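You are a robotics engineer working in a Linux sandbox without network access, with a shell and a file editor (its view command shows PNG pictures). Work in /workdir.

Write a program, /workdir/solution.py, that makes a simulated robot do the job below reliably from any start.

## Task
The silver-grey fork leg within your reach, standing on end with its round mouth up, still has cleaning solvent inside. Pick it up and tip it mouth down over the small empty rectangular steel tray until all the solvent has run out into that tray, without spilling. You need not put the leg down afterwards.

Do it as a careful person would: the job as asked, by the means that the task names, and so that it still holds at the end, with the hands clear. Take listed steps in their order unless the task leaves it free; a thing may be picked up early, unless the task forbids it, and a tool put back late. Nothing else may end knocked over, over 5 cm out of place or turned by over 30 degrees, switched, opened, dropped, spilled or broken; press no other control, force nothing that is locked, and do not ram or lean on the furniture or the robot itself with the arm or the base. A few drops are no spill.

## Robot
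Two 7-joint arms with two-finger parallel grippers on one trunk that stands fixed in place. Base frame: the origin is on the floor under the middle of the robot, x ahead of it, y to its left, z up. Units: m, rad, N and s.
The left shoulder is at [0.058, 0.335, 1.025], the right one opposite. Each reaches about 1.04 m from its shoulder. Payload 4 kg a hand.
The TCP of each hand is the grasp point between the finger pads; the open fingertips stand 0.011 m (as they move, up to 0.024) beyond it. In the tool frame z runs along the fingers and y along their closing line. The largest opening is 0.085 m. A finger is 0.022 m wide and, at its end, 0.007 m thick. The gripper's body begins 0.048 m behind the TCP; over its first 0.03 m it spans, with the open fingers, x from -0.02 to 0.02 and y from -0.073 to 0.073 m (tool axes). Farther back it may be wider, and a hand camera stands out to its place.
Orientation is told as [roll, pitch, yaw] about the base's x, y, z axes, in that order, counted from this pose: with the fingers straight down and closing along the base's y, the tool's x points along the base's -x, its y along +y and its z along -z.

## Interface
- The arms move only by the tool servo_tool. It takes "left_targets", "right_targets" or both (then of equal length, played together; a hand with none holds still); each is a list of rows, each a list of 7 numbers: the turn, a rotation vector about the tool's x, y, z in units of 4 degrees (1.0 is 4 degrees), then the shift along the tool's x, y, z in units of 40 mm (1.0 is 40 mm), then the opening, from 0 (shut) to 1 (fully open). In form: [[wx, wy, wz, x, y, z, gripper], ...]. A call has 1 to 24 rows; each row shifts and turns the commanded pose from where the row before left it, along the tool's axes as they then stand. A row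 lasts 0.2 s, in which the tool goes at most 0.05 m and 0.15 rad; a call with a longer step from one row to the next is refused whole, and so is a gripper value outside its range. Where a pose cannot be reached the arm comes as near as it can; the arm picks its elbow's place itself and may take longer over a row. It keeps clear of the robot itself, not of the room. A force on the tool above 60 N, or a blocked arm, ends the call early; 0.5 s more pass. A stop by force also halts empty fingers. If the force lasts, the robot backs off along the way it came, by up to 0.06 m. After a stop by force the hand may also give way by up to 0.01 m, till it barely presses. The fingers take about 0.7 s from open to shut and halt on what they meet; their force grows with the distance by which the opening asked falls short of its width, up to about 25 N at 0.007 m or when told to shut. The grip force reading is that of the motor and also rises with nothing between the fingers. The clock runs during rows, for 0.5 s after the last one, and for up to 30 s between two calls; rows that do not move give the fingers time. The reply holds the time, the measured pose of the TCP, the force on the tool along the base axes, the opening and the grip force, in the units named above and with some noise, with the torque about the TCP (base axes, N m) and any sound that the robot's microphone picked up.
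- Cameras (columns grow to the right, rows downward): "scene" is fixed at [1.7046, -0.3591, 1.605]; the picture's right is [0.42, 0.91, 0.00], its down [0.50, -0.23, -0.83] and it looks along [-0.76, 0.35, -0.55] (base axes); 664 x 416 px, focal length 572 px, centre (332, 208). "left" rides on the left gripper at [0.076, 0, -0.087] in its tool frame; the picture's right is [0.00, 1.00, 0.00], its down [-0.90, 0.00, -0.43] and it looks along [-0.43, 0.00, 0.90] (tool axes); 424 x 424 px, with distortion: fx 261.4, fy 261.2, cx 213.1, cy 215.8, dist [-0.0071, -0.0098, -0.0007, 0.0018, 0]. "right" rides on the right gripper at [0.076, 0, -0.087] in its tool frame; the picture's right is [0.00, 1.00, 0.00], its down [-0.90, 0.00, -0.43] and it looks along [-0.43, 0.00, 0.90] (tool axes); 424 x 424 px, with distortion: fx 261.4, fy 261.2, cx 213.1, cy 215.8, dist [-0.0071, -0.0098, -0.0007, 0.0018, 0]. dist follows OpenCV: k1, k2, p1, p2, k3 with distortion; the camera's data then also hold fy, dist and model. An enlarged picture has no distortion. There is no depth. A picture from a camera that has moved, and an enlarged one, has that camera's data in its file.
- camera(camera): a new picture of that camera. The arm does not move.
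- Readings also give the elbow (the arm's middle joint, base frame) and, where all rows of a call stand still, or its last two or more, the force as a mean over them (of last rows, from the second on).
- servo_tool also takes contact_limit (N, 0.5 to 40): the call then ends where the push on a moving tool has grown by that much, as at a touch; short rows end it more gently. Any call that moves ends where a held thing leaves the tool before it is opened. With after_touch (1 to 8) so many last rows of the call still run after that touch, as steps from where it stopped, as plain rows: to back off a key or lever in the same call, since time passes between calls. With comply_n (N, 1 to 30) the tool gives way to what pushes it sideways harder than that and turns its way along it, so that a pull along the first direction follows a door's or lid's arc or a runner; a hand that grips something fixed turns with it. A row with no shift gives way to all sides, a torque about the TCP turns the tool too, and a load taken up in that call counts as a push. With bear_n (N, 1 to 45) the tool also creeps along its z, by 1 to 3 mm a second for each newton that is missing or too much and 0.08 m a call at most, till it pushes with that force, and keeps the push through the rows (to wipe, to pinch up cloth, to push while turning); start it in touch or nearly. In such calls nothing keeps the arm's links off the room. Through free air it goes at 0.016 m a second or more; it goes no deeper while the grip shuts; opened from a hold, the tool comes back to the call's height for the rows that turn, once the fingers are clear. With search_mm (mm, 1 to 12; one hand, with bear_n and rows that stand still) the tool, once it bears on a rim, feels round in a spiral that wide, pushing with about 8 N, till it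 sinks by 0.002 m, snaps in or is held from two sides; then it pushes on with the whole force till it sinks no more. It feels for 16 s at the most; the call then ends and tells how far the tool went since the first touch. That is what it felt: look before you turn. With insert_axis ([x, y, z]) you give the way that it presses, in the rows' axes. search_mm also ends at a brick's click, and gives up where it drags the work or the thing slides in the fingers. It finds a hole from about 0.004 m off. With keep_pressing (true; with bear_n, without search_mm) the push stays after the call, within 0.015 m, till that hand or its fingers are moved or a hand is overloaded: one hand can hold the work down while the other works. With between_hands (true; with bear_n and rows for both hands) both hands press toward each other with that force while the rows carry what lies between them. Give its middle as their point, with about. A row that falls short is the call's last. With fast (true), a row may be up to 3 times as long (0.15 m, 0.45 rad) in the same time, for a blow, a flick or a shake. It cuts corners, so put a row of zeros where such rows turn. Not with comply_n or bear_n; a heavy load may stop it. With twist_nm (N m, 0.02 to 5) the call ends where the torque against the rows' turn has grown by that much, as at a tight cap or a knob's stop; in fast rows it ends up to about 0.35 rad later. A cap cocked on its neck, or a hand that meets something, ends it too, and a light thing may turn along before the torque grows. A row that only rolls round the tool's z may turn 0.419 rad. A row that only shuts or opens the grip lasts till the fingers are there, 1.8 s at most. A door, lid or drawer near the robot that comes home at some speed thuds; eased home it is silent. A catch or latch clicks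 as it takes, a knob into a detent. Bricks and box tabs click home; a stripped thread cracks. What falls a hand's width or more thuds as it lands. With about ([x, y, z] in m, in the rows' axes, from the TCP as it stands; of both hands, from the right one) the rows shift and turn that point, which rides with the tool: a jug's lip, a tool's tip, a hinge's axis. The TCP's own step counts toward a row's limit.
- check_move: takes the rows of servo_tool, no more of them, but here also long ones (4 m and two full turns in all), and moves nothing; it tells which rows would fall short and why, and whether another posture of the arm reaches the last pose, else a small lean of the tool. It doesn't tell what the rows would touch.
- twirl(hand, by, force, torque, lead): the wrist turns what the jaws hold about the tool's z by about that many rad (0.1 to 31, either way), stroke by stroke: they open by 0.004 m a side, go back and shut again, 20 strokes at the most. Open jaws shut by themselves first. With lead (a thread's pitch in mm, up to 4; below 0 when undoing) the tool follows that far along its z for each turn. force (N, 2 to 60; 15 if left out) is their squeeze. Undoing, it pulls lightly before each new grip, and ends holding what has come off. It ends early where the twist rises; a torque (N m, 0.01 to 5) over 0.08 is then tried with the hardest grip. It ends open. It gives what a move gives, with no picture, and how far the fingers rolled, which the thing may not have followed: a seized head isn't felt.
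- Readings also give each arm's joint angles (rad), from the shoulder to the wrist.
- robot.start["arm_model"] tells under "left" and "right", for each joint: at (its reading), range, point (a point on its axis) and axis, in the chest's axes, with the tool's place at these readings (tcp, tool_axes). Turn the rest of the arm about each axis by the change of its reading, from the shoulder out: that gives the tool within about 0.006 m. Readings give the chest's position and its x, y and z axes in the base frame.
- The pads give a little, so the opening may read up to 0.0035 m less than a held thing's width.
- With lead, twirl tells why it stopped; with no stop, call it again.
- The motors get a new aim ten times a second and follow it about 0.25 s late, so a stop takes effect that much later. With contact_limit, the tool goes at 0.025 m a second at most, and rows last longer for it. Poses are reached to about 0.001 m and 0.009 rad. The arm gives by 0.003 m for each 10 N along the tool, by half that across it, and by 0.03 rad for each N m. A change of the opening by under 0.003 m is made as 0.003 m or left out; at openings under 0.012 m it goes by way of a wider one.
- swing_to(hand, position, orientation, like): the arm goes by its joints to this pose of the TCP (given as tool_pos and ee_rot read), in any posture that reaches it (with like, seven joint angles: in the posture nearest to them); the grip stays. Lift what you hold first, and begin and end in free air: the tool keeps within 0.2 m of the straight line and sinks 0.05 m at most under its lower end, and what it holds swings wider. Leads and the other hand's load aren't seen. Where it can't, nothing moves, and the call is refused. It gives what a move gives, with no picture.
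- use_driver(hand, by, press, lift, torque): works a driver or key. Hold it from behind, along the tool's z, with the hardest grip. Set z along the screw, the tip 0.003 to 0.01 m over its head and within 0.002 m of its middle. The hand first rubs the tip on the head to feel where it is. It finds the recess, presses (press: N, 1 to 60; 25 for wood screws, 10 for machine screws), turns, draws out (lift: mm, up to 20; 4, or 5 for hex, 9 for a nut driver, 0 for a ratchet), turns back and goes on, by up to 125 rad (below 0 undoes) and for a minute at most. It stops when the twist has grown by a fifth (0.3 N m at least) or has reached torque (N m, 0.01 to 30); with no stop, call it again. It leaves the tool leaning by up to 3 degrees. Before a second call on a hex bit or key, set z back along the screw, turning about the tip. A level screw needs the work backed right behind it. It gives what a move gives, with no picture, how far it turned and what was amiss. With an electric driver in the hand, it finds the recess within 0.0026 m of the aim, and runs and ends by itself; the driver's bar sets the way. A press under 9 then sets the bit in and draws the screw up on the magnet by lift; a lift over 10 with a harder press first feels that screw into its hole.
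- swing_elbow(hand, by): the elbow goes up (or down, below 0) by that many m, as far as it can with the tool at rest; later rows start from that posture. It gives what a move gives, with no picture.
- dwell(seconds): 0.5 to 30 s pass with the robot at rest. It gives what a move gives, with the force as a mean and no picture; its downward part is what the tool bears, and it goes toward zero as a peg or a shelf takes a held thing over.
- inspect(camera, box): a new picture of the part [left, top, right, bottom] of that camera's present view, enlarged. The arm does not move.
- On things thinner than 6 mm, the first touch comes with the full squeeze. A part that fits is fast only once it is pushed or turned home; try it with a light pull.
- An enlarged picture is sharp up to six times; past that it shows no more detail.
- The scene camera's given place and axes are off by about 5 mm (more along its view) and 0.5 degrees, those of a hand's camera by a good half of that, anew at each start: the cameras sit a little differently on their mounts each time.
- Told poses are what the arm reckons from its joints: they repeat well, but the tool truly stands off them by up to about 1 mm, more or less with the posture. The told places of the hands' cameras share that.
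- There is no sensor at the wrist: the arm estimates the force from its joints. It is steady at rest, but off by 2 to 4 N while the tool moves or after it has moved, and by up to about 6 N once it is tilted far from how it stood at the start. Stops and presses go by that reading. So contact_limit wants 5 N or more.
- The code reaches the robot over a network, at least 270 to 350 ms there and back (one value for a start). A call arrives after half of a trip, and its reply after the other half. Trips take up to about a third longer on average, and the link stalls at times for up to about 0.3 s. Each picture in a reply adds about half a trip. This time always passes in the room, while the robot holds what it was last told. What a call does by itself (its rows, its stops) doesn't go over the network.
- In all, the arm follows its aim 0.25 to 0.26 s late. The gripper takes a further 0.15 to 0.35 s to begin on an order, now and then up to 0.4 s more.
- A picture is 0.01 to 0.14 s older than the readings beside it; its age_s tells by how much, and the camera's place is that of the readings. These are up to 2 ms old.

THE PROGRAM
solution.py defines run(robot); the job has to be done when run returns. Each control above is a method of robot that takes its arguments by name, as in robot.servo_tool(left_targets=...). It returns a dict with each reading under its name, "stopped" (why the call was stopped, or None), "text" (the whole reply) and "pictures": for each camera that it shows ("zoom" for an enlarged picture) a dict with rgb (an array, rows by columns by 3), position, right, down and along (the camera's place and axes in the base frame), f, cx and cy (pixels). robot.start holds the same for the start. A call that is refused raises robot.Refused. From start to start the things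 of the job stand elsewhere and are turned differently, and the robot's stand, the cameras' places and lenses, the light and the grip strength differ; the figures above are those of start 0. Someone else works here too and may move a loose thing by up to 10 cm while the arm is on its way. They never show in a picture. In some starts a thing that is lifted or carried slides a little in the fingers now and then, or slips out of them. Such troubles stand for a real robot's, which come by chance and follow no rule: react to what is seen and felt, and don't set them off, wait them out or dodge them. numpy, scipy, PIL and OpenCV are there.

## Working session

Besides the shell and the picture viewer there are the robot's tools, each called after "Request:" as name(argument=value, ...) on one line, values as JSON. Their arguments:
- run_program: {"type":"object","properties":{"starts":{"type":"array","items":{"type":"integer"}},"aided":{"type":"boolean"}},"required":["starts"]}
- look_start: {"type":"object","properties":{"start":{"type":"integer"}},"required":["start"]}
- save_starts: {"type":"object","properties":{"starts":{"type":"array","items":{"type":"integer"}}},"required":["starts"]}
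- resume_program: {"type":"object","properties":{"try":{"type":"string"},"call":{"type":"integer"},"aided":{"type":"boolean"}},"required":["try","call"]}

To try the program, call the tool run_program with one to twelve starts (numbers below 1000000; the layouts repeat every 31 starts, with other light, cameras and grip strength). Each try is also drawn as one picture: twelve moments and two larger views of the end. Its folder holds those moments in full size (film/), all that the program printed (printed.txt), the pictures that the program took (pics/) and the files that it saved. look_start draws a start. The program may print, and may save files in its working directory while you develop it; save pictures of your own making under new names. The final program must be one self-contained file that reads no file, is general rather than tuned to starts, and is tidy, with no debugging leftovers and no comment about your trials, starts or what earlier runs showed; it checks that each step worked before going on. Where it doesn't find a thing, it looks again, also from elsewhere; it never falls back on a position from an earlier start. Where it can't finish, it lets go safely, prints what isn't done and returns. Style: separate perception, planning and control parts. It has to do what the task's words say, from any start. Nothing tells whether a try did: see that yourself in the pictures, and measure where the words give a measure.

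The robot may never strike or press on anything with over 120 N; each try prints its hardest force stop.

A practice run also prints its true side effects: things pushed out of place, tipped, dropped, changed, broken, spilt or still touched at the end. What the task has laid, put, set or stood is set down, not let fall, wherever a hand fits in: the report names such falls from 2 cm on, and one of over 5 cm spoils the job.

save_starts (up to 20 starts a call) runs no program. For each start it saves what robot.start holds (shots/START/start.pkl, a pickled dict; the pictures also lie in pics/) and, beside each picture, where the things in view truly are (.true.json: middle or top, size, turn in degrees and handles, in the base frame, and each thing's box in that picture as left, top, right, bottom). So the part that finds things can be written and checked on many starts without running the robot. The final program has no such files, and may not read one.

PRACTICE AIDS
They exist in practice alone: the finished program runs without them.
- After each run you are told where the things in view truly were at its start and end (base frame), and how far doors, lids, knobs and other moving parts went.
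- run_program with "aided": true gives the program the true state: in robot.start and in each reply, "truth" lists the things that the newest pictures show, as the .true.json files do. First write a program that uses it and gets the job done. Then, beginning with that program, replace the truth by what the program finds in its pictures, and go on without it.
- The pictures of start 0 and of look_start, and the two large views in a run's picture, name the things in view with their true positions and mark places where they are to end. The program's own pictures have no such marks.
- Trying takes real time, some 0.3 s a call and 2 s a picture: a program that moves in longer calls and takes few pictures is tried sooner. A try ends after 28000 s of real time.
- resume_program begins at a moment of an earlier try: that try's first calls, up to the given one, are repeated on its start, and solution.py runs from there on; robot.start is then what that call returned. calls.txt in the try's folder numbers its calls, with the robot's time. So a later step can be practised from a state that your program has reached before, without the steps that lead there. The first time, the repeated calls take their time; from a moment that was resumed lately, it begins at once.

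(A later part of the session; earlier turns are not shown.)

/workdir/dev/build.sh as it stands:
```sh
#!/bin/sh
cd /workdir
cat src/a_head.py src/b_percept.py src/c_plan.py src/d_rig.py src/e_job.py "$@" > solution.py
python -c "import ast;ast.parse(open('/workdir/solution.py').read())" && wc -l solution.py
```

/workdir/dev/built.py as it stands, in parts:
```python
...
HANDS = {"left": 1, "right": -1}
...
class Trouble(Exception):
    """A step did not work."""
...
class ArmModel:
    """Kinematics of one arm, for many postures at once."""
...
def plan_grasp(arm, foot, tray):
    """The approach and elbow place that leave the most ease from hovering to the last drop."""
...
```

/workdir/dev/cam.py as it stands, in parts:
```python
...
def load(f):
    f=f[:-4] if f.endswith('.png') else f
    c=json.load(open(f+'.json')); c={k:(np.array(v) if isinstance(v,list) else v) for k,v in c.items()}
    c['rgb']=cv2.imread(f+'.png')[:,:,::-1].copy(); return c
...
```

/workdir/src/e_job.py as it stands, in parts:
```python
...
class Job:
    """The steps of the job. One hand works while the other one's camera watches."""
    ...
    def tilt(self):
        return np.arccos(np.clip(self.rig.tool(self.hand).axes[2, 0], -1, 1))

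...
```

View /workdir/runs/009_start33/film.png

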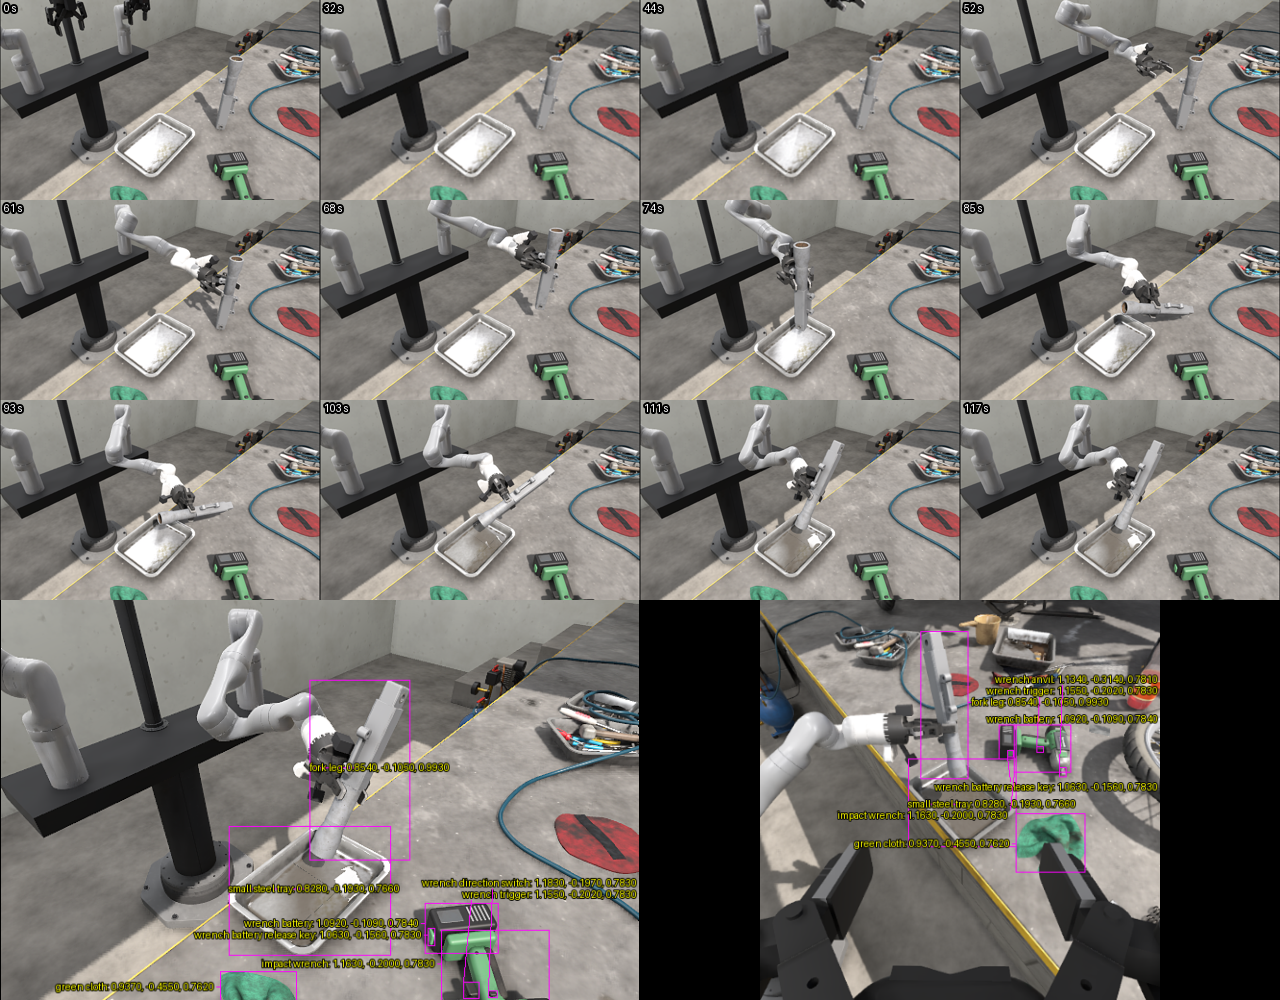

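```bash
cd /workdir/dev; python lines.py 009_start33 0 70 | cut -c1-220 | grep -v camera; cat lines.py recorder.py data.py
```

```text
0 start start t0 L [0.4476, 0.1051, 1.0946] R [0.4076, -0.2154, 1.1171] op 0.085 0.085 None None  
1 servo_tool survey t2 L [0.4476, 0.1051, 1.2139] R [0.4076, -0.2155, 1.1171] op 0.085 0.085 None None  
2 servo_tool survey t3 L [0.4475, 0.105, 1.2139] R [0.4075, -0.2151, 1.2138] op 0.085 0.085 None None  
3 swing_to survey t18 L [0.5852, 0.5087, 1.2313] R [0.4074, -0.2153, 1.2143] op 0.085 0.085 None None  
4 swing_to survey t32 L [0.5847, 0.5085, 1.2317] R [0.585, -0.5087, 1.2312] op 0.085 0.085 None None  
8 swing_to approach t44 L [0.825, 0.1116, 1.2144] R [0.5851, -0.5087, 1.2314] op 0.085 0.085 None None  
12 servo_tool approach t50 L [0.8231, 0.1088, 0.9464] R [0.5849, -0.5085, 1.2316] op 0.085 0.085 None None  
16 servo_tool approach t55 L [0.9027, 0.0897, 0.9464] R [0.585, -0.5086, 1.2316] op 0.085 0.085 None None  
20 servo_tool approach t59 L [0.9673, 0.0692, 0.9463] R [0.5845, -0.5085, 1.2317] op 0.085 0.085 None None  
24 servo_tool pick_up t64 L [0.9673, 0.0683, 0.9464] R [0.5846, -0.5086, 1.2315] op 0.037 0.085 None None  
25 servo_tool pick_up t67 L [0.94, 0.0772, 1.0354] R [0.5849, -0.5085, 1.2314] op 0.037 0.085 None None  
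29 servo_tool start t73 L [0.8328, -0.1734, 1.0316] R [0.5849, -0.5086, 1.2314] op 0.037 0.085 None None  
33 servo_tool start t78 L [0.8826, -0.099, 0.9776] R [0.5849, -0.5085, 1.2314] op 0.037 0.085 None None  
37 servo_tool start t83 L [0.9033, -0.0706, 0.9032] R [0.5849, -0.5086, 1.2314] op 0.036 0.085 None None  
41 servo_tool start t86 L [0.8822, -0.0635, 0.9066] R [0.5849, -0.5086, 1.2313] op 0.036 0.085 None None  
45 servo_tool start t92 L [0.8845, -0.0601, 0.8652] R [0.5849, -0.5086, 1.2314] op 0.036 0.085 None None  
49 servo_tool start t97 L [0.8887, -0.0642, 0.8896] R [0.5848, -0.5086, 1.2314] op 0.036 0.085 None None  
53 servo_tool start t102 L [0.8795, -0.0686, 0.9246] R [0.5849, -0.5086, 1.2314] op 0.036 0.085 None None  
57 servo_tool start t107 L [0.8481, -0.119, 0.9625] R [0.5848, -0.5086, 1.2314] op 0.036 0.085 None None  
58 dwell drain t110 L [0.8482, -0.1188, 0.9628] R [0.5848, -0.5086, 1.2314] op 0.036 0.085 None None  
61 dwell drain t115 L [0.8482, -0.1188, 0.9628] R [0.5848, -0.5086, 1.2314] op 0.036 0.085 None None  
import pickle,sys,numpy as np
np.set_printoptions(precision=2,suppress=True,linewidth=220)
r=sys.argv[1]; a,b=int(sys.argv[2]),int(sys.argv[3])
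Ls=pickle.load(open('../runs/'+r+'/lines.pkl','rb'))
for i,l in list(enumerate(Ls))[a:b]:
    if l['call'] in('camera','inspect') and not(len(sys.argv)>4): continue
    R=l['read']; t=l['truth'].get('fork leg',{})
    print(i,l['call'],l['tag'],'t%.0f'%R['time_s'],'L',R['left_tool_pos'],'R',R['right_tool_pos'],'op %.3f %.3f'%(R['left_opening'],R['right_opening']),t.get('centre'),t.get('tilt'),l['stopped'] or '',' '.join(l['extra'])[:150])


import pickle as _pickle


class Recorder:
    """Development only: logs each call with its pictures and the truth."""
    def __init__(self, robot):
        self._r = robot; self.Refused = robot.Refused; self.start = robot.start
        self.T = {}; self.log = []; self.tag = 'start'; self.lines = []; self.read = {}
        self._note('start', robot.start)
    def _note(self, name, r):
        for t in r.get('truth', []):
            if t['name'] in ('fork leg', 'small steel tray'): self.T[t['name']] = t
        self.read.update({k: v for k, v in r.items() if k.startswith(('left_', 'right_', 'time'))})
        for cam, pic in r.get('pictures', {}).items():
            self.log.append(dict(tag='cam ' + self.tag, name=cam, pic=pic, truth=dict(self.T), read=dict(self.read)))
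        extra = [l for l in r['text'].split('\n') if not l.startswith(('left_', 'right_', 'chest', 'time_s', 'left joints', 'right joints', 'taken'))]
        self.lines.append(dict(call=name, tag=self.tag, read=dict(self.read), truth=dict(self.T), extra=extra, stopped=r.get('stopped')))
    def __getattr__(self, name):
        def call(**kw):
            r = getattr(self._r, name)(**kw); self._note(name, r); return r
        return call
    def save(self):
        _pickle.dump(self.log, open('log.pkl', 'wb')); _pickle.dump(self.lines, open('lines.pkl', 'wb'))
import pickle,glob,numpy as np,os,sys
def build():
    s=''.join(open('../src/'+f).read() for f in('a_head.py','b_percept.py','c_plan.py','d_rig.py')); open('built.py','w').write(s)
if not os.environ.get("NOBUILD"): build()
from built import *
import built
def foot(t):
    y=np.radians(t['yaw']); return np.array([t['centre'][0]-0.003*np.sin(y),t['centre'][1]+0.003*np.cos(y),0.75])
def trayp(t): return np.array([*t['centre'][:2],np.radians(t['yaw'])])
def tool(read,h): return Pose(np.array(read[h+'_tool_pos']),Rotation.from_euler('xyz',read[h+'_ee_rot']).as_matrix()@FINGERS_DOWN)
def runs(pat='00[67]_*'):
    for r in sorted(glob.glob('../runs/'+pat)):
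        log=pickle.load(open(r+'/log.pkl','rb')); D={(e['tag'][4:],e['name']):e for e in log}
        h=[e['name'] for e in log if e['tag']=='cam closed'][0]
        yield r.split('start')[-1],D,h,('left' if h=='right' else 'right')
def V(D,tag,c): return View(D[tag,c]['pic'],c)
def draw(v,outl,off=(0,0),s=2):
    im=cv2.resize(v.rgb[:,:,::-1],None,fx=s,fy=s,interpolation=cv2.INTER_CUBIC)
    for p in (v.project(outl[0][0])+off+.5)*s: cv2.circle(im,tuple(int(x) for x in p),1,(0,0,255),-1)
    return im
```

```bash
cd /workdir; cat > dev/hook_fault.py <<'EOF'


# ---- injected software faults
_state = dict(attempt=-1)
_survey = Job.survey
def _s(self, choice):
    _state['attempt'] = choice
    return _survey(self, choice)
Job.survey = _s
_aim = Job.aim
def _a(self):
    if _state['attempt'] == 1: raise Trouble('forced after lift')
    _aim(self)
    if _state['attempt'] == 0 and self.tilt() > np.radians(65): raise Trouble('forced at tilt')
Job.aim = _a
_approach = Job.approach
def _p(self):
    _approach(self)
    if _state['attempt'] == 2: raise Trouble('forced at the neck')
Job.approach = _p
EOF
dev/build.sh dev/recorder.py dev/hooks.py dev/hook_fault.py
```

```text
860 solution.py
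```

Request:
run_program(starts=[4,33,47,7], aided=true)

```text
start 4: the program ran to its end; ended at 327 s after 163 calls; force stops 0; side effects: none; picture: runs/010_start4/film.png
truly, at the start (base frame, m): fork leg middle [0.726, 0.232, 0.912], turned -173.0 degrees; small steel tray middle [0.812, -0.185, 0.766], turned 159.0 degrees
truly, at the end (base frame, m): fork leg middle [0.775, -0.273, 0.989], turned -151.0 degrees; small steel tray middle [0.812, -0.185, 0.766], turned 159.0 degrees; green cloth middle [0.887, -0.456, 0.762], its own corners [[0.796, -0.48, 0.751], [0.874, -0.532, 0.751], [0.941, -0.422, 0.751], [0.783, -0.425, 0.751]], 46% lying open; wrench battery release key middle [1.013, -0.156, 0.783], turned to -0.0 degrees (shut 0.0, open 12.0); wrench battery middle [1.042, -0.11, 0.784], turned -133.0 degrees; wrench anvil middle [1.084, -0.314, 0.781], turned to 0.0 degrees (shut 0.0, open 360.0); wrench trigger middle [1.105, -0.202, 0.783], slid to -0.0 (shut 0.0, open 0.007); impact wrench middle [1.113, -0.2, 0.783], turned -133.0 degrees
truly, parts that move: wrench battery release key turns from 0 (shut) to 12 (open) degrees: -0 at the start, -0 to -0 on the way, -0 at the end; wrench trigger slides from 0 (shut) to 7 (open) mm: -0 at the start, -0 to -0 on the way, -0 at the end; wrench anvil turns from 0 (shut) to 360 (open) degrees: 0 at the start, 0 to 0 on the way, 0 at the end; wrench direction switch slides from 0 (shut) to 3 (open) mm: 0 at the start, 0 to 0 on the way, 0 at the end
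Broke off: forced at tilt.
Broke off: forced after lift.
Broke off: forced at the neck.
Done: the leg has run dry into the tray and is held mouth down over it.

start 33: the program ran to its end; ended at 98 s after 47 calls; force stops 0; side effects: none; picture: runs/010_start33/film.png
truly, at the start (base frame, m): fork leg middle [0.968, 0.066, 0.912], turned 120.0 degrees; small steel tray middle [0.828, -0.193, 0.766], turned -179.0 degrees
truly, at the end (base frame, m): fork leg middle [0.97, 0.07, 0.927], turned 128.0 degrees; small steel tray middle [0.828, -0.193, 0.766], turned -179.0 degrees; wrench battery middle [1.092, -0.109, 0.784], turned -133.0 degrees; wrench battery release key middle [1.063, -0.156, 0.783], turned to -0.0 degrees (shut 0.0, open 12.0); wrench trigger middle [1.155, -0.202, 0.783], slid to -0.0 (shut 0.0, open 0.007); wrench direction switch middle [1.183, -0.197, 0.783], slid to 0.0 (shut 0.0, open 0.003); impact wrench middle [1.163, -0.2, 0.783], turned -133.0 degrees; round red rag middle [1.221, 0.344, 0.753], its own corners [[1.127, 0.388, 0.753], [1.179, 0.253, 0.753], [1.311, 0.302, 0.753], [1.265, 0.437, 0.753]], 100% lying open; emery cloth strip middle [1.214, 0.355, 0.757], its own corners [[1.148, 0.398, 0.757], [1.256, 0.292, 0.756], [1.277, 0.309, 0.757], [1.169, 0.416, 0.757]], 100% lying open
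truly, parts that move: wrench battery release key turns from 0 (shut) to 12 (open) degrees: -0 at the start, -0 to -0 on the way, -0 at the end; wrench trigger slides from 0 (shut) to 7 (open) mm: -0 at the start, -0 to -0 on the way, -0 at the end; wrench direction switch slides from 0 (shut) to 3 (open) mm: 0 at the start, 0 to 0 on the way, 0 at the end; wrench anvil turns from 0 (shut) to 360 (open) degrees: 0 at the start, 0 to 0 on the way, 0 at the end
Broke off: forced at tilt.
The leg could not be stood down: the hand was stopped or fell short.
Not done: the solvent has not been drained into the tray.

start 47: the program ran to its end; ended at 347 s after 186 calls; force stops 0; side effects: none; picture: runs/010_start47/film.png
truly, at the start (base frame, m): fork leg middle [0.881, 0.095, 0.912], turned -61.0 degrees; small steel tray middle [0.756, -0.238, 0.766], turned -80.0 degrees
truly, at the end (base frame, m): fork leg middle [0.81, -0.176, 0.993], turned -7.0 degrees; small steel tray middle [0.756, -0.238, 0.766], turned -80.0 degrees; wrench battery release key middle [0.963, -0.156, 0.783], turned to -0.0 degrees (shut 0.0, open 12.0); wrench battery middle [0.992, -0.11, 0.784], turned -133.0 degrees; wrench trigger middle [1.055, -0.202, 0.783], slid to -0.0 (shut 0.0, open 0.007); wrench anvil middle [1.034, -0.314, 0.781], turned to 0.0 degrees (shut 0.0, open 360.0); wrench direction switch middle [1.083, -0.197, 0.783], slid to 0.0 (shut 0.0, open 0.003); green cloth middle [0.837, -0.456, 0.762], its own corners [[0.746, -0.48, 0.751], [0.824, -0.532, 0.751], [0.891, -0.422, 0.751], [0.733, -0.425, 0.751]], 46% lying open; impact wrench middle [1.063, -0.2, 0.783], turned -133.0 degrees
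truly, parts that move: wrench battery release key turns from 0 (shut) to 12 (open) degrees: -0 at the start, -0 to -0 on the way, -0 at the end; wrench trigger slides from 0 (shut) to 7 (open) mm: -0 at the start, -0 to -0 on the way, -0 at the end; wrench direction switch slides from 0 (shut) to 3 (open) mm: 0 at the start, 0 to 0 on the way, 0 at the end; wrench anvil turns from 0 (shut) to 360 (open) degrees: 0 at the start, 0 to 0 on the way, 0 at the end
Broke off: forced at tilt.
Broke off: forced after lift.
Broke off: the leg is no longer where it was seen.
Broke off: the leg is no longer where it was seen.
Done: the leg has run dry into the tray and is held mouth down over it.

start 7: the program ran to its end; ended at 286 s after 162 calls; force stops 0; side effects: none; picture: runs/010_start7/film.png
truly, at the start (base frame, m): fork leg middle [0.754, 0.058, 0.912], turned 13.0 degrees; small steel tray middle [0.78, -0.16, 0.766], turned 0.0 degrees
truly, at the end (base frame, m): fork leg middle [0.781, -0.237, 0.988], turned 44.0 degrees; small steel tray middle [0.78, -0.16, 0.766], turned 0.0 degrees; wrench battery release key middle [0.963, -0.156, 0.783], turned to -0.0 degrees (shut 0.0, open 12.0); wrench battery middle [0.992, -0.11, 0.784], turned -133.0 degrees; green cloth middle [0.837, -0.456, 0.762], its own corners [[0.746, -0.48, 0.751], [0.824, -0.532, 0.751], [0.891, -0.422, 0.751], [0.733, -0.425, 0.751]], 46% lying open; wrench anvil middle [1.034, -0.314, 0.781], turned to 0.0 degrees (shut 0.0, open 360.0); wrench trigger middle [1.055, -0.202, 0.783], slid to -0.0 (shut 0.0, open 0.007); impact wrench middle [1.063, -0.2, 0.783], turned -133.0 degrees
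truly, parts that move: wrench battery release key turns from 0 (shut) to 12 (open) degrees: -0 at the start, -0 to -0 on the way, -0 at the end; wrench trigger slides from 0 (shut) to 7 (open) mm: -0 at the start, -0 to -0 on the way, -0 at the end; wrench anvil turns from 0 (shut) to 360 (open) degrees: 0 at the start, 0 to 0 on the way, 0 at the end; wrench direction switch slides from 0 (shut) to 3 (open) mm: 0 at the start, 0 to 0 on the way, 0 at the end
Broke off: forced at tilt.
Broke off: forced after lift.
Broke off: forced at the neck.
Done: the leg has run dry into the tray and is held mouth down over it.
```

```bash
cd /workdir/dev; python lines.py 010_start33 30 70 | cut -c1-250; python notes.py 010_start33; python notes.py 010_start47;  python lines.py 010_start47 60 150 | cut -c1-250
```

```text
33 servo_tool start t77 L [0.8814, -0.0996, 0.9786] R [0.585, -0.5082, 1.2318] op 0.036 0.085 [0.895, -0.078, 0.953] 45  
37 servo_tool start t82 L [0.8973, -0.0703, 0.9045] R [0.585, -0.5082, 1.2317] op 0.036 0.085 [0.916, -0.042, 0.892] 70  
41 servo_tool put_back t88 L [0.8202, -0.1663, 1.0317] R [0.585, -0.5082, 1.2317] op 0.036 0.085 [0.82, -0.166, 0.996] 3  
42 servo_tool put_back t93 L [0.9687, 0.0689, 1.0307] R [0.5851, -0.508, 1.2318] op 0.036 0.085 [0.971, 0.068, 0.995] 2  
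43 servo_tool put_back t95 L [0.969, 0.0689, 0.9693] R [0.585, -0.5081, 1.2318] op 0.036 0.085 [0.972, 0.069, 0.926] 2  
47 servo_tool put_back t98 L [0.9688, 0.0695, 0.9642] R [0.585, -0.5082, 1.2317] op 0.036 0.085 [0.97, 0.07, 0.922] 0  
../runs/010_start33
 surve leg [4. 4.] [0.45 0.49 0.67] tray [-4.  4.] [0.63 0.66 0.75]
 see_s leg [4. 5.] [0.66 0.48 0.65]
 see_s leg [1. 4.] [0.54 0.49 0.67]
 see_s leg [2. 4.] [0.68 0.5  0.65]
 see_s leg [2. 4.] [0.52 0.43 0.58]
 track seat [-0.  1.  0.] [0.35 0.45 0.57] true c [-36.  -1.   1.] tilt 1 tray [ 8. -8.] [0.57 0.82]
 track seat [2. 2. 0.] [0.39 0.42 0.54] true c [-35.  -1.   1.] tilt 1 tray [ 8. -9.] [0.52 0.75]
 track seat [-3.  3.  1.] [0.44 0.29 0.61] true c [-36.   0.  -1.] tilt 45 tray [ 8. -8.] [0.64 0.83]
 track seat [-2.  4.  5.] [0.48 0.28 0.52] true c [-36.   1.  -1.] tilt 70 tray [ 9. -7.] [0.6  0.78]
 put_b seat [9. 1. 3.] [0.37 0.37 0.53] true c [-42.  -1.  -1.] tilt 0
../runs/010_start47
 surve leg [-4. -8.] [0.49 0.41 0.59] tray [-1.  1.] [0.68 0.8  0.82]
 see_s leg [-5. -5.] [0.64 0.41 0.58]
 see_s leg [-9. -1.] [0.5  0.41 0.57]
 see_s leg [-8. -1.] [0.59 0.41 0.58]
 see_s leg [-8.  1.] [0.47 0.32 0.54]
 track seat [ 1. -1.  0.] [0.39 0.43 0.53] true c [-35.  -1.   1.] tilt 0 tray [0. 1.] [0.81 0.82]
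 track seat [ 7. -2.  1.] [0.38 0.4  0.54] true c [-39.   0.   1.] tilt 0 tray [1. 0.] [0.66 0.77]
 track seat [ 5. -0. -1.] [0.41 0.21 0.51] true c [-39.  -1.   0.] tilt 45 tray [0. 0.] [0.79 0.82]
 track seat [ 4. -2.  0.] [0.43 0.35 0.46] true c [-40.  -1.   1.] tilt 70 tray [0. 1.] [0.72 0.72]
 put_b seat [ 4. -1. -0.] [0.32 0.28 0.54] true c [-40.  -0.   1.] tilt 0
 surve leg [-3. -7.] [0.6  0.44 0.58] tray [-3. -1.] [0.69 0.78 0.81]
 see_s leg [-5. -5.] [0.62 0.44 0.59]
 see_s leg [-7. -2.] [0.46 0.42 0.58]
 see_s leg [-7. -0.] [0.6  0.43 0.55]
 see_s leg [-8.  1.] [0.5  0.37 0.57]
 put_b seat [2. 0. 1.] [0.33 0.4  0.5 ] true c [-35.  -0.   1.] tilt 0
 surve leg [-4. -9.] [0.51 0.37 0.56] tray [-1.  1.] [0.66 0.8  0.82]
 see_s leg [-5. -4.] [0.61 0.37 0.56]
 see_s leg [-7. -0.] [0.48 0.36 0.55]
 see_s leg [-8.  0.] [0.56 0.38 0.52]
 see_s leg [-8.  2.] [0.43 0.31 0.53]
 surve leg [-3. -8.] [0.54 0.45 0.56] tray [-1.  1.] [0.69 0.79 0.82]
 see_s leg [-5. -5.] [0.61 0.43 0.56]
 see_s leg [-7. -0.] [0.49 0.42 0.55]
 see_s leg [-8.  0.] [0.6  0.43 0.53]
 see_s leg [-4. -3.] [0.33 0.35 0.54]
 surve leg [-4. -6.] [0.61 0.43 0.56] tray [-3. -1.] [0.7  0.78 0.81]
 see_s leg [-5. -4.] [0.61 0.42 0.56]
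 see_s leg [-8. -1.] [0.44 0.41 0.55]
 see_s leg [-9.  0.] [0.57 0.41 0.5 ]
 see_s leg [-4. -3.] [0.35 0.38 0.54]
 track seat [ 2. -1. -0.] [0.38 0.44 0.51] true c [-36.  -0.   1.] tilt 0 tray [-1. -1.] [0.78 0.81]
 track seat [ 2. -1.  1.] [0.42 0.43 0.53] true c [-35.  -0.   1.] tilt 0 tray [-1. -1.] [0.66 0.76]
 track seat [-1.  2.  3.] [0.4  0.3  0.42] true c [-35.   0.   1.] tilt 45 tray [-1. -1.] [0.77 0.81]
 track seat [ 5.  1. -1.] [0.48 0.43 0.4 ] true c [-36.   0.   1.] tilt 70 tray [-1. -1.] [0.7  0.75]
 track seat [ 6. -0. -0.] [0.46 0.52 0.41] true c [-36.  -0.   0.] tilt 84 tray [-1. -0.] [0.67 0.7 ]
 track seat [-0.  0. -2.] [0.51 0.55 0.46] true c [-36.  -0.  -2.] tilt 96 tray [-0. -1.] [0.67 0.71]
 track seat [-1. -1. -2.] [0.43 0.39 0.45] true c [-36.   0.  -2.] tilt 120 tray [-1. -1.] [0.67 0.79]
 wet 0.71
 wet 0.71
60 servo_tool approach t140 L [0.7513, 0.1663, 0.9469] R [0.4918, -0.4027, 1.2901] op 0.085 0.085 [0.88, 0.09, 0.912] 0  
64 servo_tool approach t144 L [0.8195, 0.1219, 0.9458] R [0.492, -0.4027, 1.2903] op 0.085 0.085 [0.88, 0.09, 0.912] 0  
68 servo_tool approach t148 L [0.8778, 0.0855, 0.9463] R [0.4919, -0.4027, 1.2903] op 0.085 0.085 [0.88, 0.09, 0.912] 0  
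72 servo_tool pick_up t152 L [0.8782, 0.0871, 0.9473] R [0.492, -0.4028, 1.2903] op 0.036 0.085 [0.879, 0.087, 0.912] 1  
73 servo_tool pick_up t155 L [0.8531, 0.1007, 1.0344] R [0.4922, -0.4028, 1.2902] op 0.036 0.085 [0.854, 0.1, 0.999] 0  
74 servo_tool put_back t157 L [0.8784, 0.0861, 0.9714] R [0.4922, -0.4027, 1.2902] op 0.036 0.085 [0.879, 0.086, 0.936] 0  
78 servo_tool put_back t163 L [0.879, 0.0853, 0.9473] R [0.4921, -0.4028, 1.2902] op 0.036 0.085 [0.88, 0.085, 0.912] 0 stopped in row 17 (left hand): the force on the tool changed by as much as was asked; the commanded pose now lies on the row's lin
79 servo_tool withdraw t165 L [0.8782, 0.0852, 0.9471] R [0.4919, -0.4028, 1.2903] op 0.085 0.085 [0.881, 0.085, 0.912] 0  
80 servo_tool withdraw t168 L [0.7511, 0.1653, 0.947] R [0.4919, -0.4028, 1.2903] op 0.085 0.085 [0.881, 0.085, 0.912] 0  
81 servo_tool survey t170 L [0.7519, 0.1654, 1.2141] R [0.492, -0.4028, 1.2903] op 0.085 0.085 [0.881, 0.085, 0.912] 0  
82 swing_to survey t176 L [0.6444, 0.5047, 1.226] R [0.492, -0.4028, 1.2903] op 0.085 0.085 [0.881, 0.085, 0.912] 0  
83 swing_to survey t180 L [0.6444, 0.5046, 1.2262] R [0.6444, -0.5048, 1.2262] op 0.085 0.085 [0.881, 0.085, 0.912] 0  
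87 swing_to approach t191 L [0.7535, 0.1574, 1.2136] R [0.6442, -0.5049, 1.2262] op 0.085 0.085 [0.881, 0.085, 0.912] 0  
91 servo_tool approach t196 L [0.7513, 0.1612, 0.9469] R [0.6442, -0.505, 1.2263] op 0.085 0.085 [0.881, 0.085, 0.912] 0  
95 servo_tool approach t201 L [0.8197, 0.1176, 0.946] R [0.6441, -0.5051, 1.2263] op 0.085 0.085 [0.881, 0.085, 0.912] 0  
99 servo_tool approach t204 L [0.8793, 0.0814, 0.9459] R [0.6443, -0.5048, 1.2264] op 0.085 0.085 [0.881, 0.085, 0.912] 0  
103 servo_tool withdraw t208 L [0.879, 0.0814, 0.9463] R [0.6443, -0.5049, 1.2262] op 0.085 0.085 [0.881, 0.085, 0.912] 0  
104 servo_tool withdraw t210 L [0.7518, 0.1621, 0.9469] R [0.6443, -0.5049, 1.2261] op 0.085 0.085 [0.881, 0.085, 0.912] 0  
105 servo_tool survey t213 L [0.7523, 0.1619, 1.2138] R [0.6443, -0.5049, 1.2261] op 0.085 0.085 [0.881, 0.085, 0.912] 0  
106 swing_to survey t218 L [0.5852, 0.5085, 1.2323] R [0.6443, -0.5049, 1.2262] op 0.085 0.085 [0.881, 0.085, 0.912] 0  
107 swing_to survey t220 L [0.5855, 0.5083, 1.232] R [0.585, -0.5084, 1.2319] op 0.085 0.085 [0.881, 0.085, 0.912] 0  
111 swing_to approach t232 L [0.7544, 0.1577, 1.2142] R [0.585, -0.5084, 1.2319] op 0.085 0.085 [0.881, 0.085, 0.912] 0  
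115 servo_tool approach t238 L [0.7523, 0.1612, 0.946] R [0.585, -0.5084, 1.232] op 0.085 0.085 [0.881, 0.085, 0.912] 0  
119 servo_tool approach t242 L [0.8197, 0.1182, 0.947] R [0.5849, -0.5084, 1.2321] op 0.085 0.085 [0.881, 0.085, 0.912] 0  
123 servo_tool approach t246 L [0.8802, 0.0805, 0.9462] R [0.5849, -0.5084, 1.2321] op 0.085 0.085 [0.881, 0.085, 0.912] 0  
127 servo_tool withdraw t250 L [0.8802, 0.0804, 0.9464] R [0.585, -0.5084, 1.2319] op 0.085 0.085 [0.881, 0.085, 0.912] 0  
128 servo_tool withdraw t252 L [0.7541, 0.1616, 0.9463] R [0.5851, -0.5082, 1.2319] op 0.085 0.085 [0.881, 0.085, 0.912] 0  
129 servo_tool survey t255 L [0.7543, 0.1619, 1.2141] R [0.585, -0.5084, 1.2319] op 0.085 0.085 [0.881, 0.085, 0.912] 0  
130 swing_to survey t261 L [0.4921, 0.4024, 1.29] R [0.585, -0.5084, 1.232] op 0.085 0.085 [0.881, 0.085, 0.912] 0  
131 swing_to survey t264 L [0.4921, 0.4026, 1.2901] R [0.4922, -0.4027, 1.2906] op 0.085 0.085 [0.881, 0.085, 0.912] 0  
135 swing_to approach t277 L [0.7534, 0.1597, 1.2137] R [0.4922, -0.4029, 1.2904] op 0.085 0.085 [0.881, 0.085, 0.912] 0  
139 servo_tool approach t283 L [0.7521, 0.1623, 0.9473] R [0.4922, -0.4029, 1.2904] op 0.085 0.085 [0.881, 0.085, 0.912] 0  
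143 servo_tool approach t288 L [0.8194, 0.1197, 0.9452] R [0.4922, -0.4029, 1.2904] op 0.085 0.085 [0.881, 0.085, 0.912] 0  
147 servo_tool approach t292 L [0.8787, 0.0819, 0.9458] R [0.4922, -0.4028, 1.2905] op 0.085 0.085 [0.881, 0.085, 0.912] 0  
```

```bash
cd /workdir/dev; python - <<'EOF'
import pickle,numpy as np
np.set_printoptions(precision=3,suppress=True,linewidth=220)
L=pickle.load(open('../runs/010_start33/lines.pkl','rb'))
for i in (20,24,25,41,42,43,46,47):
    l=L[i]; R=l['read']; print(i,l['call'],R['left_tool_pos'],R['left_ee_rot'],R['left_joint angles'],R['left_elbow'],R['left_contact_force'],l['stopped'],l['extra'])
N=pickle.load(open('../runs/010_start33/notes.pkl','rb'))
for n in N[-8:]: print({k:v for k,v in n.items() if k not in('truth','read')})
EOF
```

```text
20 servo_tool [0.9683, 0.0688, 0.9462] [1.721, 1.571, -1.709] [0.667, 1.447, 1.038, 1.063, -0.141, -0.682, -0.923] [0.3939, 0.078, 1.0711] [0.6, 1.2, 3.3] None []
24 servo_tool [0.9686, 0.068, 0.9469] [1.618, 1.564, -1.813] [0.665, 1.445, 1.035, 1.061, -0.138, -0.681, -0.927] [0.3941, 0.079, 1.0719] [1.5, 0.7, 4.7] None []
25 servo_tool [0.9398, 0.0773, 1.0341] [-0.836, 1.568, 2.024] [0.724, 1.248, 1.033, 1.243, 0.044, -0.7, -0.983] [0.3661, 0.0711, 1.153] [1.7, 0.7, -3.7] None []
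41 servo_tool [0.8202, -0.1663, 1.0317] [-1.461, 1.562, 1.08] [1.014, 1.232, 1.005, 1.279, 0.061, -0.754, -0.958] [0.2781, -0.0041, 1.1599] [-0.4, 0.2, -3.7] None []
42 servo_tool [0.9687, 0.0689, 1.0307] [3.094, 1.49, -0.331] [0.677, 1.351, 1.063, 1.082, -0.126, -0.682, -0.925] [0.386, 0.079, 1.1111] [1.5, 1.3, -5.2] None []
43 servo_tool [0.969, 0.0689, 0.9693] [3.132, 1.48, -0.293] [0.67, 1.47, 1.068, 1.051, -0.272, -0.726, -0.857] [0.394, 0.0759, 1.0619] [2.1, 0.9, -5.8] None []
46 camera [0.969, 0.0689, 0.9693] [3.132, 1.48, -0.293] [0.67, 1.47, 1.068, 1.051, -0.272, -0.726, -0.857] [0.394, 0.0759, 1.0619] [2.1, 0.9, -5.8] None []
47 servo_tool [0.9688, 0.0695, 0.9642] [-3.002, 1.529, -0.145] [0.672, 1.443, 1.056, 1.065, -0.187, -0.696, -0.895] [0.393, 0.0769, 1.0731] [-0.1, 1.0, -5.0] None []
{'step': 'refine', 'model': 'standing_tray', 'values': array([ 0.675, -0.073,  2.518]), 'support': array([0.096, 0.127]), 'score': np.float64(0.21865695946531777)}
{'step': 'refine', 'model': 'standing_tray', 'values': array([ 0.824, -0.19 ,  0.025]), 'support': array([0.615, 0.688]), 'score': np.float64(1.2678096116249522)}
{'step': 'search', 'model': 'standing_tray', 'result': array([ 0.824, -0.19 ,  0.025])}
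{'step': 'track', 'hand': 'left', 'foot': array([0.969, 0.069, 0.75 ]), 'tray': array([ 0.824, -0.187,  0.026]), 'seat': array([-0.002,  0.004,  0.09 ]), 'plan': (np.float64(-0.6000390665454045), array([ 0.824, -0.187,  0.75 ]))}
{'step': 'refine', 'model': 'model', 'values': array([0.009, 0.001, 0.052]), 'support': array([0.371, 0.374, 0.526]), 'score': np.float64(1.2398940400205116)}
{'step': 'see_held_leg', 'hand': 'left', 'foot': array([0.969, 0.069, 0.75 ]), 'tray': array([ 0.824, -0.187,  0.026]), 'seat': array([0.009, 0.001, 0.052]), 'plan': (np.float64(-0.6000390665454045), array([ 0.824, -0.187,  0.75 ]))}
{'step': 'put_back', 'hand': 'left', 'foot': array([0.969, 0.069, 0.75 ]), 'tray': array([ 0.824, -0.187,  0.026]), 'seat': array([0.009, 0.001, 0.052]), 'plan': (np.float64(-0.6000390665454045), array([ 0.824, -0.187,  0.75 ]))}
{'step': 'withdraw', 'hand': 'left', 'foot': array([0.969, 0.069, 0.75 ]), 'tray': array([ 0.824, -0.187,  0.026]), 'seat': array([0.009, 0.001, 0.052]), 'plan': (np.float64(-0.6000390665454045), array([ 0.824, -0.187,  0.75 ]))}
```

```bash
cd /workdir/dev; python - <<'EOF'
import pickle,numpy as np,glob
np.set_printoptions(precision=2,suppress=True,linewidth=220)
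rows={}
for r in sorted(glob.glob('../runs/009_*')+glob.glob('../runs/010_*')+glob.glob('../runs/008_*')):
    try: N=pickle.load(open(r+'/notes.pkl','rb'))
    except Exception as e: continue
    cur=[];k=0
    for n in N:
        if n['step']=='refine' and n['model']!='model': cur.append(n)
        if n['step']=='survey': k=0
        if n['step']=='search':
            m=n['model']
            near=len(cur)==5
            if m=='standing_leg':
                key='leg%d'%(k if near else -1); k+=near
            else: key='tray_near' if near else 'tray'
            best=max(cur,key=lambda c:c['score'])
            oth=[c for c in cur if np.linalg.norm(c['values'][:2]-best['values'][:2])>0.03]
            e=cur[-1] if near else best
            rows.setdefault(key,[]).append([np.median(e['support']),np.mean(e['support']),e['score']-best['score'],max([np.median(c['support']) for c in oth]+[0]),max([np.mean(c['support']) for c in oth]+[0])])
            cur=[]
for k,v in rows.items():
    v=np.array(v); print(k,len(v)); print('  min',v.min(0),' p10',np.quantile(v,.1,axis=0),'med',np.median(v,0),'max',v.max(0))
EOF
```

```text
leg-1 90
  min [0.17 0.31 0.   0.   0.  ]  p10 [0.47 0.47 0.   0.05 0.07] med [0.56 0.55 0.   0.2  0.18] max [0.66 0.65 0.   0.38 0.39]
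tray 87
  min [0.52 0.52 0.   0.   0.  ]  p10 [0.64 0.63 0.   0.11 0.11] med [0.72 0.7  0.   0.23 0.23] max [0.85 0.85 0.   0.42 0.42]
leg0 27
  min [ 0.42  0.45 -0.01  0.08  0.11]  p10 [ 0.5   0.5  -0.01  0.14  0.15] med [ 0.57  0.59 -0.    0.23  0.2 ] max [0.65 0.63 0.   0.32 0.28]
leg1 22
  min [ 0.44  0.47 -0.09  0.11  0.12]  p10 [ 0.49  0.49 -0.02  0.14  0.14] med [ 0.53  0.56 -0.01  0.19  0.19] max [0.62 0.63 0.   0.31 0.35]
leg2 17
  min [ 0.43  0.42 -0.06  0.09  0.11]  p10 [ 0.44  0.45 -0.02  0.11  0.13] med [ 0.55  0.54 -0.    0.18  0.17] max [0.63 0.62 0.   0.32 0.27]
tray_near 111
  min [ 0.42  0.42 -0.06  0.13  0.13]  p10 [ 0.52  0.52 -0.01  0.18  0.18] med [ 0.65  0.65 -0.    0.22  0.22] max [0.84 0.84 0.   0.44 0.44]
leg3 5
  min [ 0.44  0.43 -0.02  0.14  0.14]  p10 [ 0.44  0.46 -0.01  0.14  0.14] med [ 0.46  0.52 -0.    0.18  0.15] max [0.52 0.53 0.   0.32 0.22]
```

```bash
cd /workdir/dev; cat > stats.py <<'EOF'
import pickle,numpy as np,glob,sys
np.set_printoptions(precision=2,suppress=True,linewidth=220)
rows={}
for r in sorted(sum([glob.glob('../runs/%s_*'%p) for p in sys.argv[1:]],[])):
    try: N=pickle.load(open(r+'/notes.pkl','rb'))
    except Exception as e: continue
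    cur=[];k=0;pend=[]
    for n in N:
        if n['step']=='refine' and n['model']!='model': cur.append(n)
        if n['step']=='search': pend.append((n['model'],cur)); cur=[]
        if n['step'] in('survey','see_standing_leg','check_leg','track'):
            near=n['step']!='survey'
            if not near: k=0
            for m,c in pend:
                key=('leg%d'%(k if near else -1)) if m=='standing_leg' else ('tray_near' if near else 'tray')
                best=max(c,key=lambda c:c['score'])
                oth=[x for x in c if np.linalg.norm(x['values'][:2]-best['values'][:2])>0.03]
                e=c[-1] if near else best
                rows.setdefault(key,[]).append([np.median(e['support']),np.mean(e['support']),e['score']-best['score'],max([np.median(x['support']) for x in oth]+[0]),max([np.mean(x['support']) for x in oth]+[0])])
                if np.median(e['support'])<0.42: print(r,key,e['support'],best['support'],(e['values']-best['values'])*1e3)
            if n['step'] in('see_standing_leg','check_leg'): k+=1
            pend=[]
for k,v in rows.items():
    v=np.array(v); print(k,len(v),'  min',v.min(0),' p10',np.quantile(v,.1,axis=0),'med',np.median(v,0),'max',v.max(0))
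EOF
python stats.py 008 009 010
```

```text
../runs/008_start4 leg-1 [0.78 0.17 0.14] [0.78 0.17 0.14] [0. 0.]
../runs/008_start4 leg-1 [0.   0.68 0.26] [0.   0.68 0.26] [0. 0.]
../runs/008_start9 leg3 [0.41 0.3  0.42] [0.46 0.31 0.42] [ 0.15 -0.41]
../runs/009_start9 leg1 [0.42 0.36 0.57] [0.42 0.36 0.57] [-0.08  0.77]
../runs/010_start47 leg3 [0.39 0.34 0.53] [0.47 0.32 0.54] [ 5.72 -3.36]
../runs/010_start47 leg3 [0.34 0.39 0.57] [0.5  0.37 0.57] [ 2.93 -4.8 ]
../runs/010_start47 leg3 [0.35 0.31 0.55] [0.43 0.31 0.53] [ 2.25 -4.61]
../runs/010_start47 leg3 [0.34 0.35 0.54] [0.33 0.35 0.54] [-1.37  1.77]
../runs/010_start47 leg3 [0.35 0.38 0.54] [0.35 0.38 0.54] [0. 0.]
leg-1 34   min [0.17 0.31 0.   0.2  0.19]  p10 [0.49 0.5  0.   0.21 0.22] med [0.57 0.59 0.   0.29 0.3 ] max [0.66 0.63 0.   0.38 0.39]
tray 34   min [0.65 0.63 0.   0.23 0.26]  p10 [0.68 0.67 0.   0.27 0.26] med [0.75 0.73 0.   0.3  0.29] max [0.82 0.78 0.   0.36 0.35]
leg0 32   min [ 0.51  0.47 -0.01  0.    0.  ]  p10 [ 0.53  0.53 -0.01  0.08  0.1 ] med [ 0.58  0.59 -0.    0.21  0.18] max [0.66 0.64 0.   0.32 0.28]
leg1 32   min [ 0.42  0.45 -0.02  0.    0.  ]  p10 [ 0.47  0.47 -0.01  0.09  0.11] med [ 0.53  0.55 -0.    0.19  0.18] max [0.65 0.63 0.   0.29 0.35]
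leg2 32   min [ 0.49  0.49 -0.09  0.    0.  ]  p10 [ 0.52  0.5  -0.02  0.09  0.11] med [ 0.58  0.58 -0.    0.18  0.15] max [0.65 0.64 0.   0.32 0.26]
leg3 31   min [ 0.35  0.38 -0.13  0.    0.  ]  p10 [ 0.39  0.42 -0.05  0.06  0.08] med [0.48 0.49 0.   0.16 0.15] max [0.55 0.55 0.   0.32 0.27]
tray_near 164   min [ 0.42  0.42 -0.09  0.    0.  ]  p10 [ 0.54  0.54 -0.01  0.15  0.15] med [ 0.67  0.67 -0.    0.21  0.21] max [0.85 0.85 0.   0.44 0.44]
```

```bash
cd /workdir/dev; python - <<'EOF'
import pickle
L=pickle.load(open('../runs/010_start7/lines.pkl','rb'))
print(L[0]['truth']); print(L[-1]['truth'])
print(set(e[:120] for l in L for e in l['extra']))
EOF
python - <<'EOF'
import glob,json,numpy as np
for n in range(20):
    f=glob.glob('/workdir/shots/%d/pics/*scene*.true.json'%n)
    if not f: continue
    T=json.load(open(f[0])); T=T if isinstance(T,list) else T.get('things',T)
    d={t['name']:t for t in T}
    print(n,d['fork leg']['centre'][:2],d['fork leg']['yaw'],d['small steel tray']['centre'][:2],d['small steel tray']['yaw'])
EOF
```

```text
{'fork leg': {'name': 'fork leg', 'centre': [0.754, 0.058, 0.912], 'size': [0.049, 0.088, 0.324], 'yaw': 13.0, 'tilt': 0, 'foot_top_z': [0.75, 1.074]}, 'small steel tray': {'name': 'small steel tray', 'centre': [0.78, -0.16, 0.766], 'size': [0.205, 0.281, 0.033], 'yaw': 0.0, 'tilt': 0, 'foot_top_z': [0.75, 0.783]}}
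{'fork leg': {'name': 'fork leg', 'centre': [0.781, -0.237, 0.988], 'size': [0.049, 0.088, 0.324], 'yaw': 44.0, 'tilt': 155, 'foot_top_z': [0.821, 1.156]}, 'small steel tray': {'name': 'small steel tray', 'centre': [0.78, -0.16, 0.766], 'size': [0.205, 0.281, 0.033], 'yaw': 0.0, 'tilt': 0, 'foot_top_z': [0.75, 0.783]}}
{'stopped in row 15 (right hand): the force on the tool changed by as much as was asked; the commanded pose now lies on th', 'stopped in row 17 (right hand): the force on the tool changed by as much as was asked; the commanded pose now lies on th'}
0 [0.809, 0.332] 178.0 [0.842, -0.092] 20.0
1 [0.768, 0.254] -7.0 [0.751, -0.203] 97.0
2 [0.968, 0.066] 120.0 [0.828, -0.193] -179.0
3 [0.703, 0.11] 135.0 [0.769, -0.194] -161.0
4 [0.726, 0.232] -173.0 [0.812, -0.185] 159.0
5 [0.825, 0.408] 55.0 [0.791, -0.031] 81.0
6 [0.761, 0.106] -156.0 [0.827, -0.132] -3.0
7 [0.754, 0.058] 13.0 [0.78, -0.16] 0.0
8 [0.669, 0.076] 85.0 [0.743, -0.195] 151.0
9 [0.849, 0.383] 40.0 [0.817, -0.123] 5.0
10 [0.767, 0.288] 178.0 [0.787, -0.044] -178.0
11 [0.915, 0.054] 159.0 [0.818, -0.166] 85.0
12 [0.913, 0.051] -64.0 [0.802, -0.221] 113.0
13 [0.912, 0.184] 97.0 [0.82, -0.047] -9.0
14 [0.83, 0.13] 57.0 [0.812, -0.083] -93.0
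15 [0.886, 0.232] 16.0 [0.804, -0.072] -156.0
16 [0.881, 0.095] -61.0 [0.756, -0.238] -80.0
17 [0.821, 0.133] 56.0 [0.749, -0.088] 67.0
18 [0.772, 0.226] 55.0 [0.746, -0.137] 169.0
19 [0.85, 0.311] 170.0 [0.748, -0.234] 97.0
```

```bash
cd /workdir/dev; cat > t_ext.py <<'EOF'
from data import *
np.set_printoptions(precision=2,suppress=True,linewidth=220)
start=pickle.load(open('../shots/2/start.pkl','rb'))
arms={h:ArmModel(start,h) for h in HANDS}
for tray in ([0.82,-0.19],[0.92,-0.05],[0.66,-0.3]):
    print('tray',tray)
    for x in (0.6,0.7,0.9,0.97,1.0,1.03):
        s='%.2f'%x
        for y in (-0.05,0.06,0.2,0.35,0.5):
            p={h:plan_grasp(a,np.array([x,y,0.75]),np.array([*tray,0.75])) for h,a in arms.items()}
            s+='   L%5.2f R%5.2f'%(max(p['left'].ease,-9),max(p['right'].ease,-9))
        print(s)
EOF
time python t_ext.py
```

```text
tray [0.82, -0.19]
0.60   L 0.17 R 1.00   L 0.04 R 1.00   L 0.00 R 1.00   L 0.01 R 0.88   L 0.16 R-0.82
0.70   L 0.28 R 1.00   L 0.23 R 1.00   L 0.13 R 1.00   L 0.05 R 0.15   L 0.17 R-9.00
0.90   L-0.08 R 0.78   L 0.38 R 0.29   L 0.51 R-0.88   L 0.45 R-9.00   L 0.47 R-9.00
0.97   L-0.68 R-0.05   L-0.08 R-0.82   L-0.06 R-5.73   L 0.09 R-9.00   L 0.04 R-9.00
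1.00   L-1.19 R-0.63   L-0.57 R-1.39   L-0.04 R-9.00   L 0.00 R-9.00   L-0.11 R-9.00
1.03   L-6.20 R-1.22   L-1.03 R-7.50   L-0.59 R-9.00   L-0.41 R-9.00   L-0.66 R-9.00
tray [0.92, -0.05]
0.60   L 0.02 R 0.09   L-0.04 R 0.18   L-0.13 R 0.53   L-0.22 R 0.37   L-0.13 R-0.82
0.70   L 0.12 R 0.28   L-0.02 R 0.49   L-0.10 R 0.66   L-0.09 R 0.15   L 0.13 R-9.00
0.90   L-0.05 R 0.33   L 0.26 R 0.15   L 0.22 R-0.88   L 0.18 R-9.00   L 0.14 R-9.00
0.97   L-0.58 R-0.05   L-0.06 R-0.82   L-0.06 R-5.73   L-0.07 R-9.00   L-0.07 R-9.00
1.00   L-1.19 R-0.63   L-0.53 R-1.28   L-0.06 R-9.00   L-0.07 R-9.00   L-0.14 R-9.00
1.03   L-6.20 R-1.09   L-1.03 R-7.50   L-0.52 R-9.00   L-0.42 R-9.00   L-0.55 R-9.00
tray [0.66, -0.3]
0.60   L 0.47 R 0.38   L 0.51 R 0.39   L 0.51 R 0.38   L 0.54 R 0.39   L 0.36 R-0.82
0.70   L 0.49 R 0.39   L 0.51 R 0.40   L 0.51 R 0.40   L 0.52 R 0.15   L 0.54 R-9.00
0.90   L 0.36 R 0.40   L 0.43 R 0.29   L 0.55 R-0.88   L 0.56 R-9.00   L 0.57 R-9.00
0.97   L-0.74 R-0.05   L 0.01 R-0.82   L 0.41 R-5.73   L 0.42 R-9.00   L 0.30 R-9.00
1.00   L-1.19 R-0.63   L-0.57 R-1.39   L 0.01 R-9.00   L 0.18 R-9.00   L-0.11 R-9.00
1.03   L-6.20 R-1.22   L-1.03 R-7.50   L-0.58 R-9.00   L-0.41 R-9.00   L-0.71 R-9.00
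real	0m47.095s
user	0m47.164s
sys	0m0.058s
```

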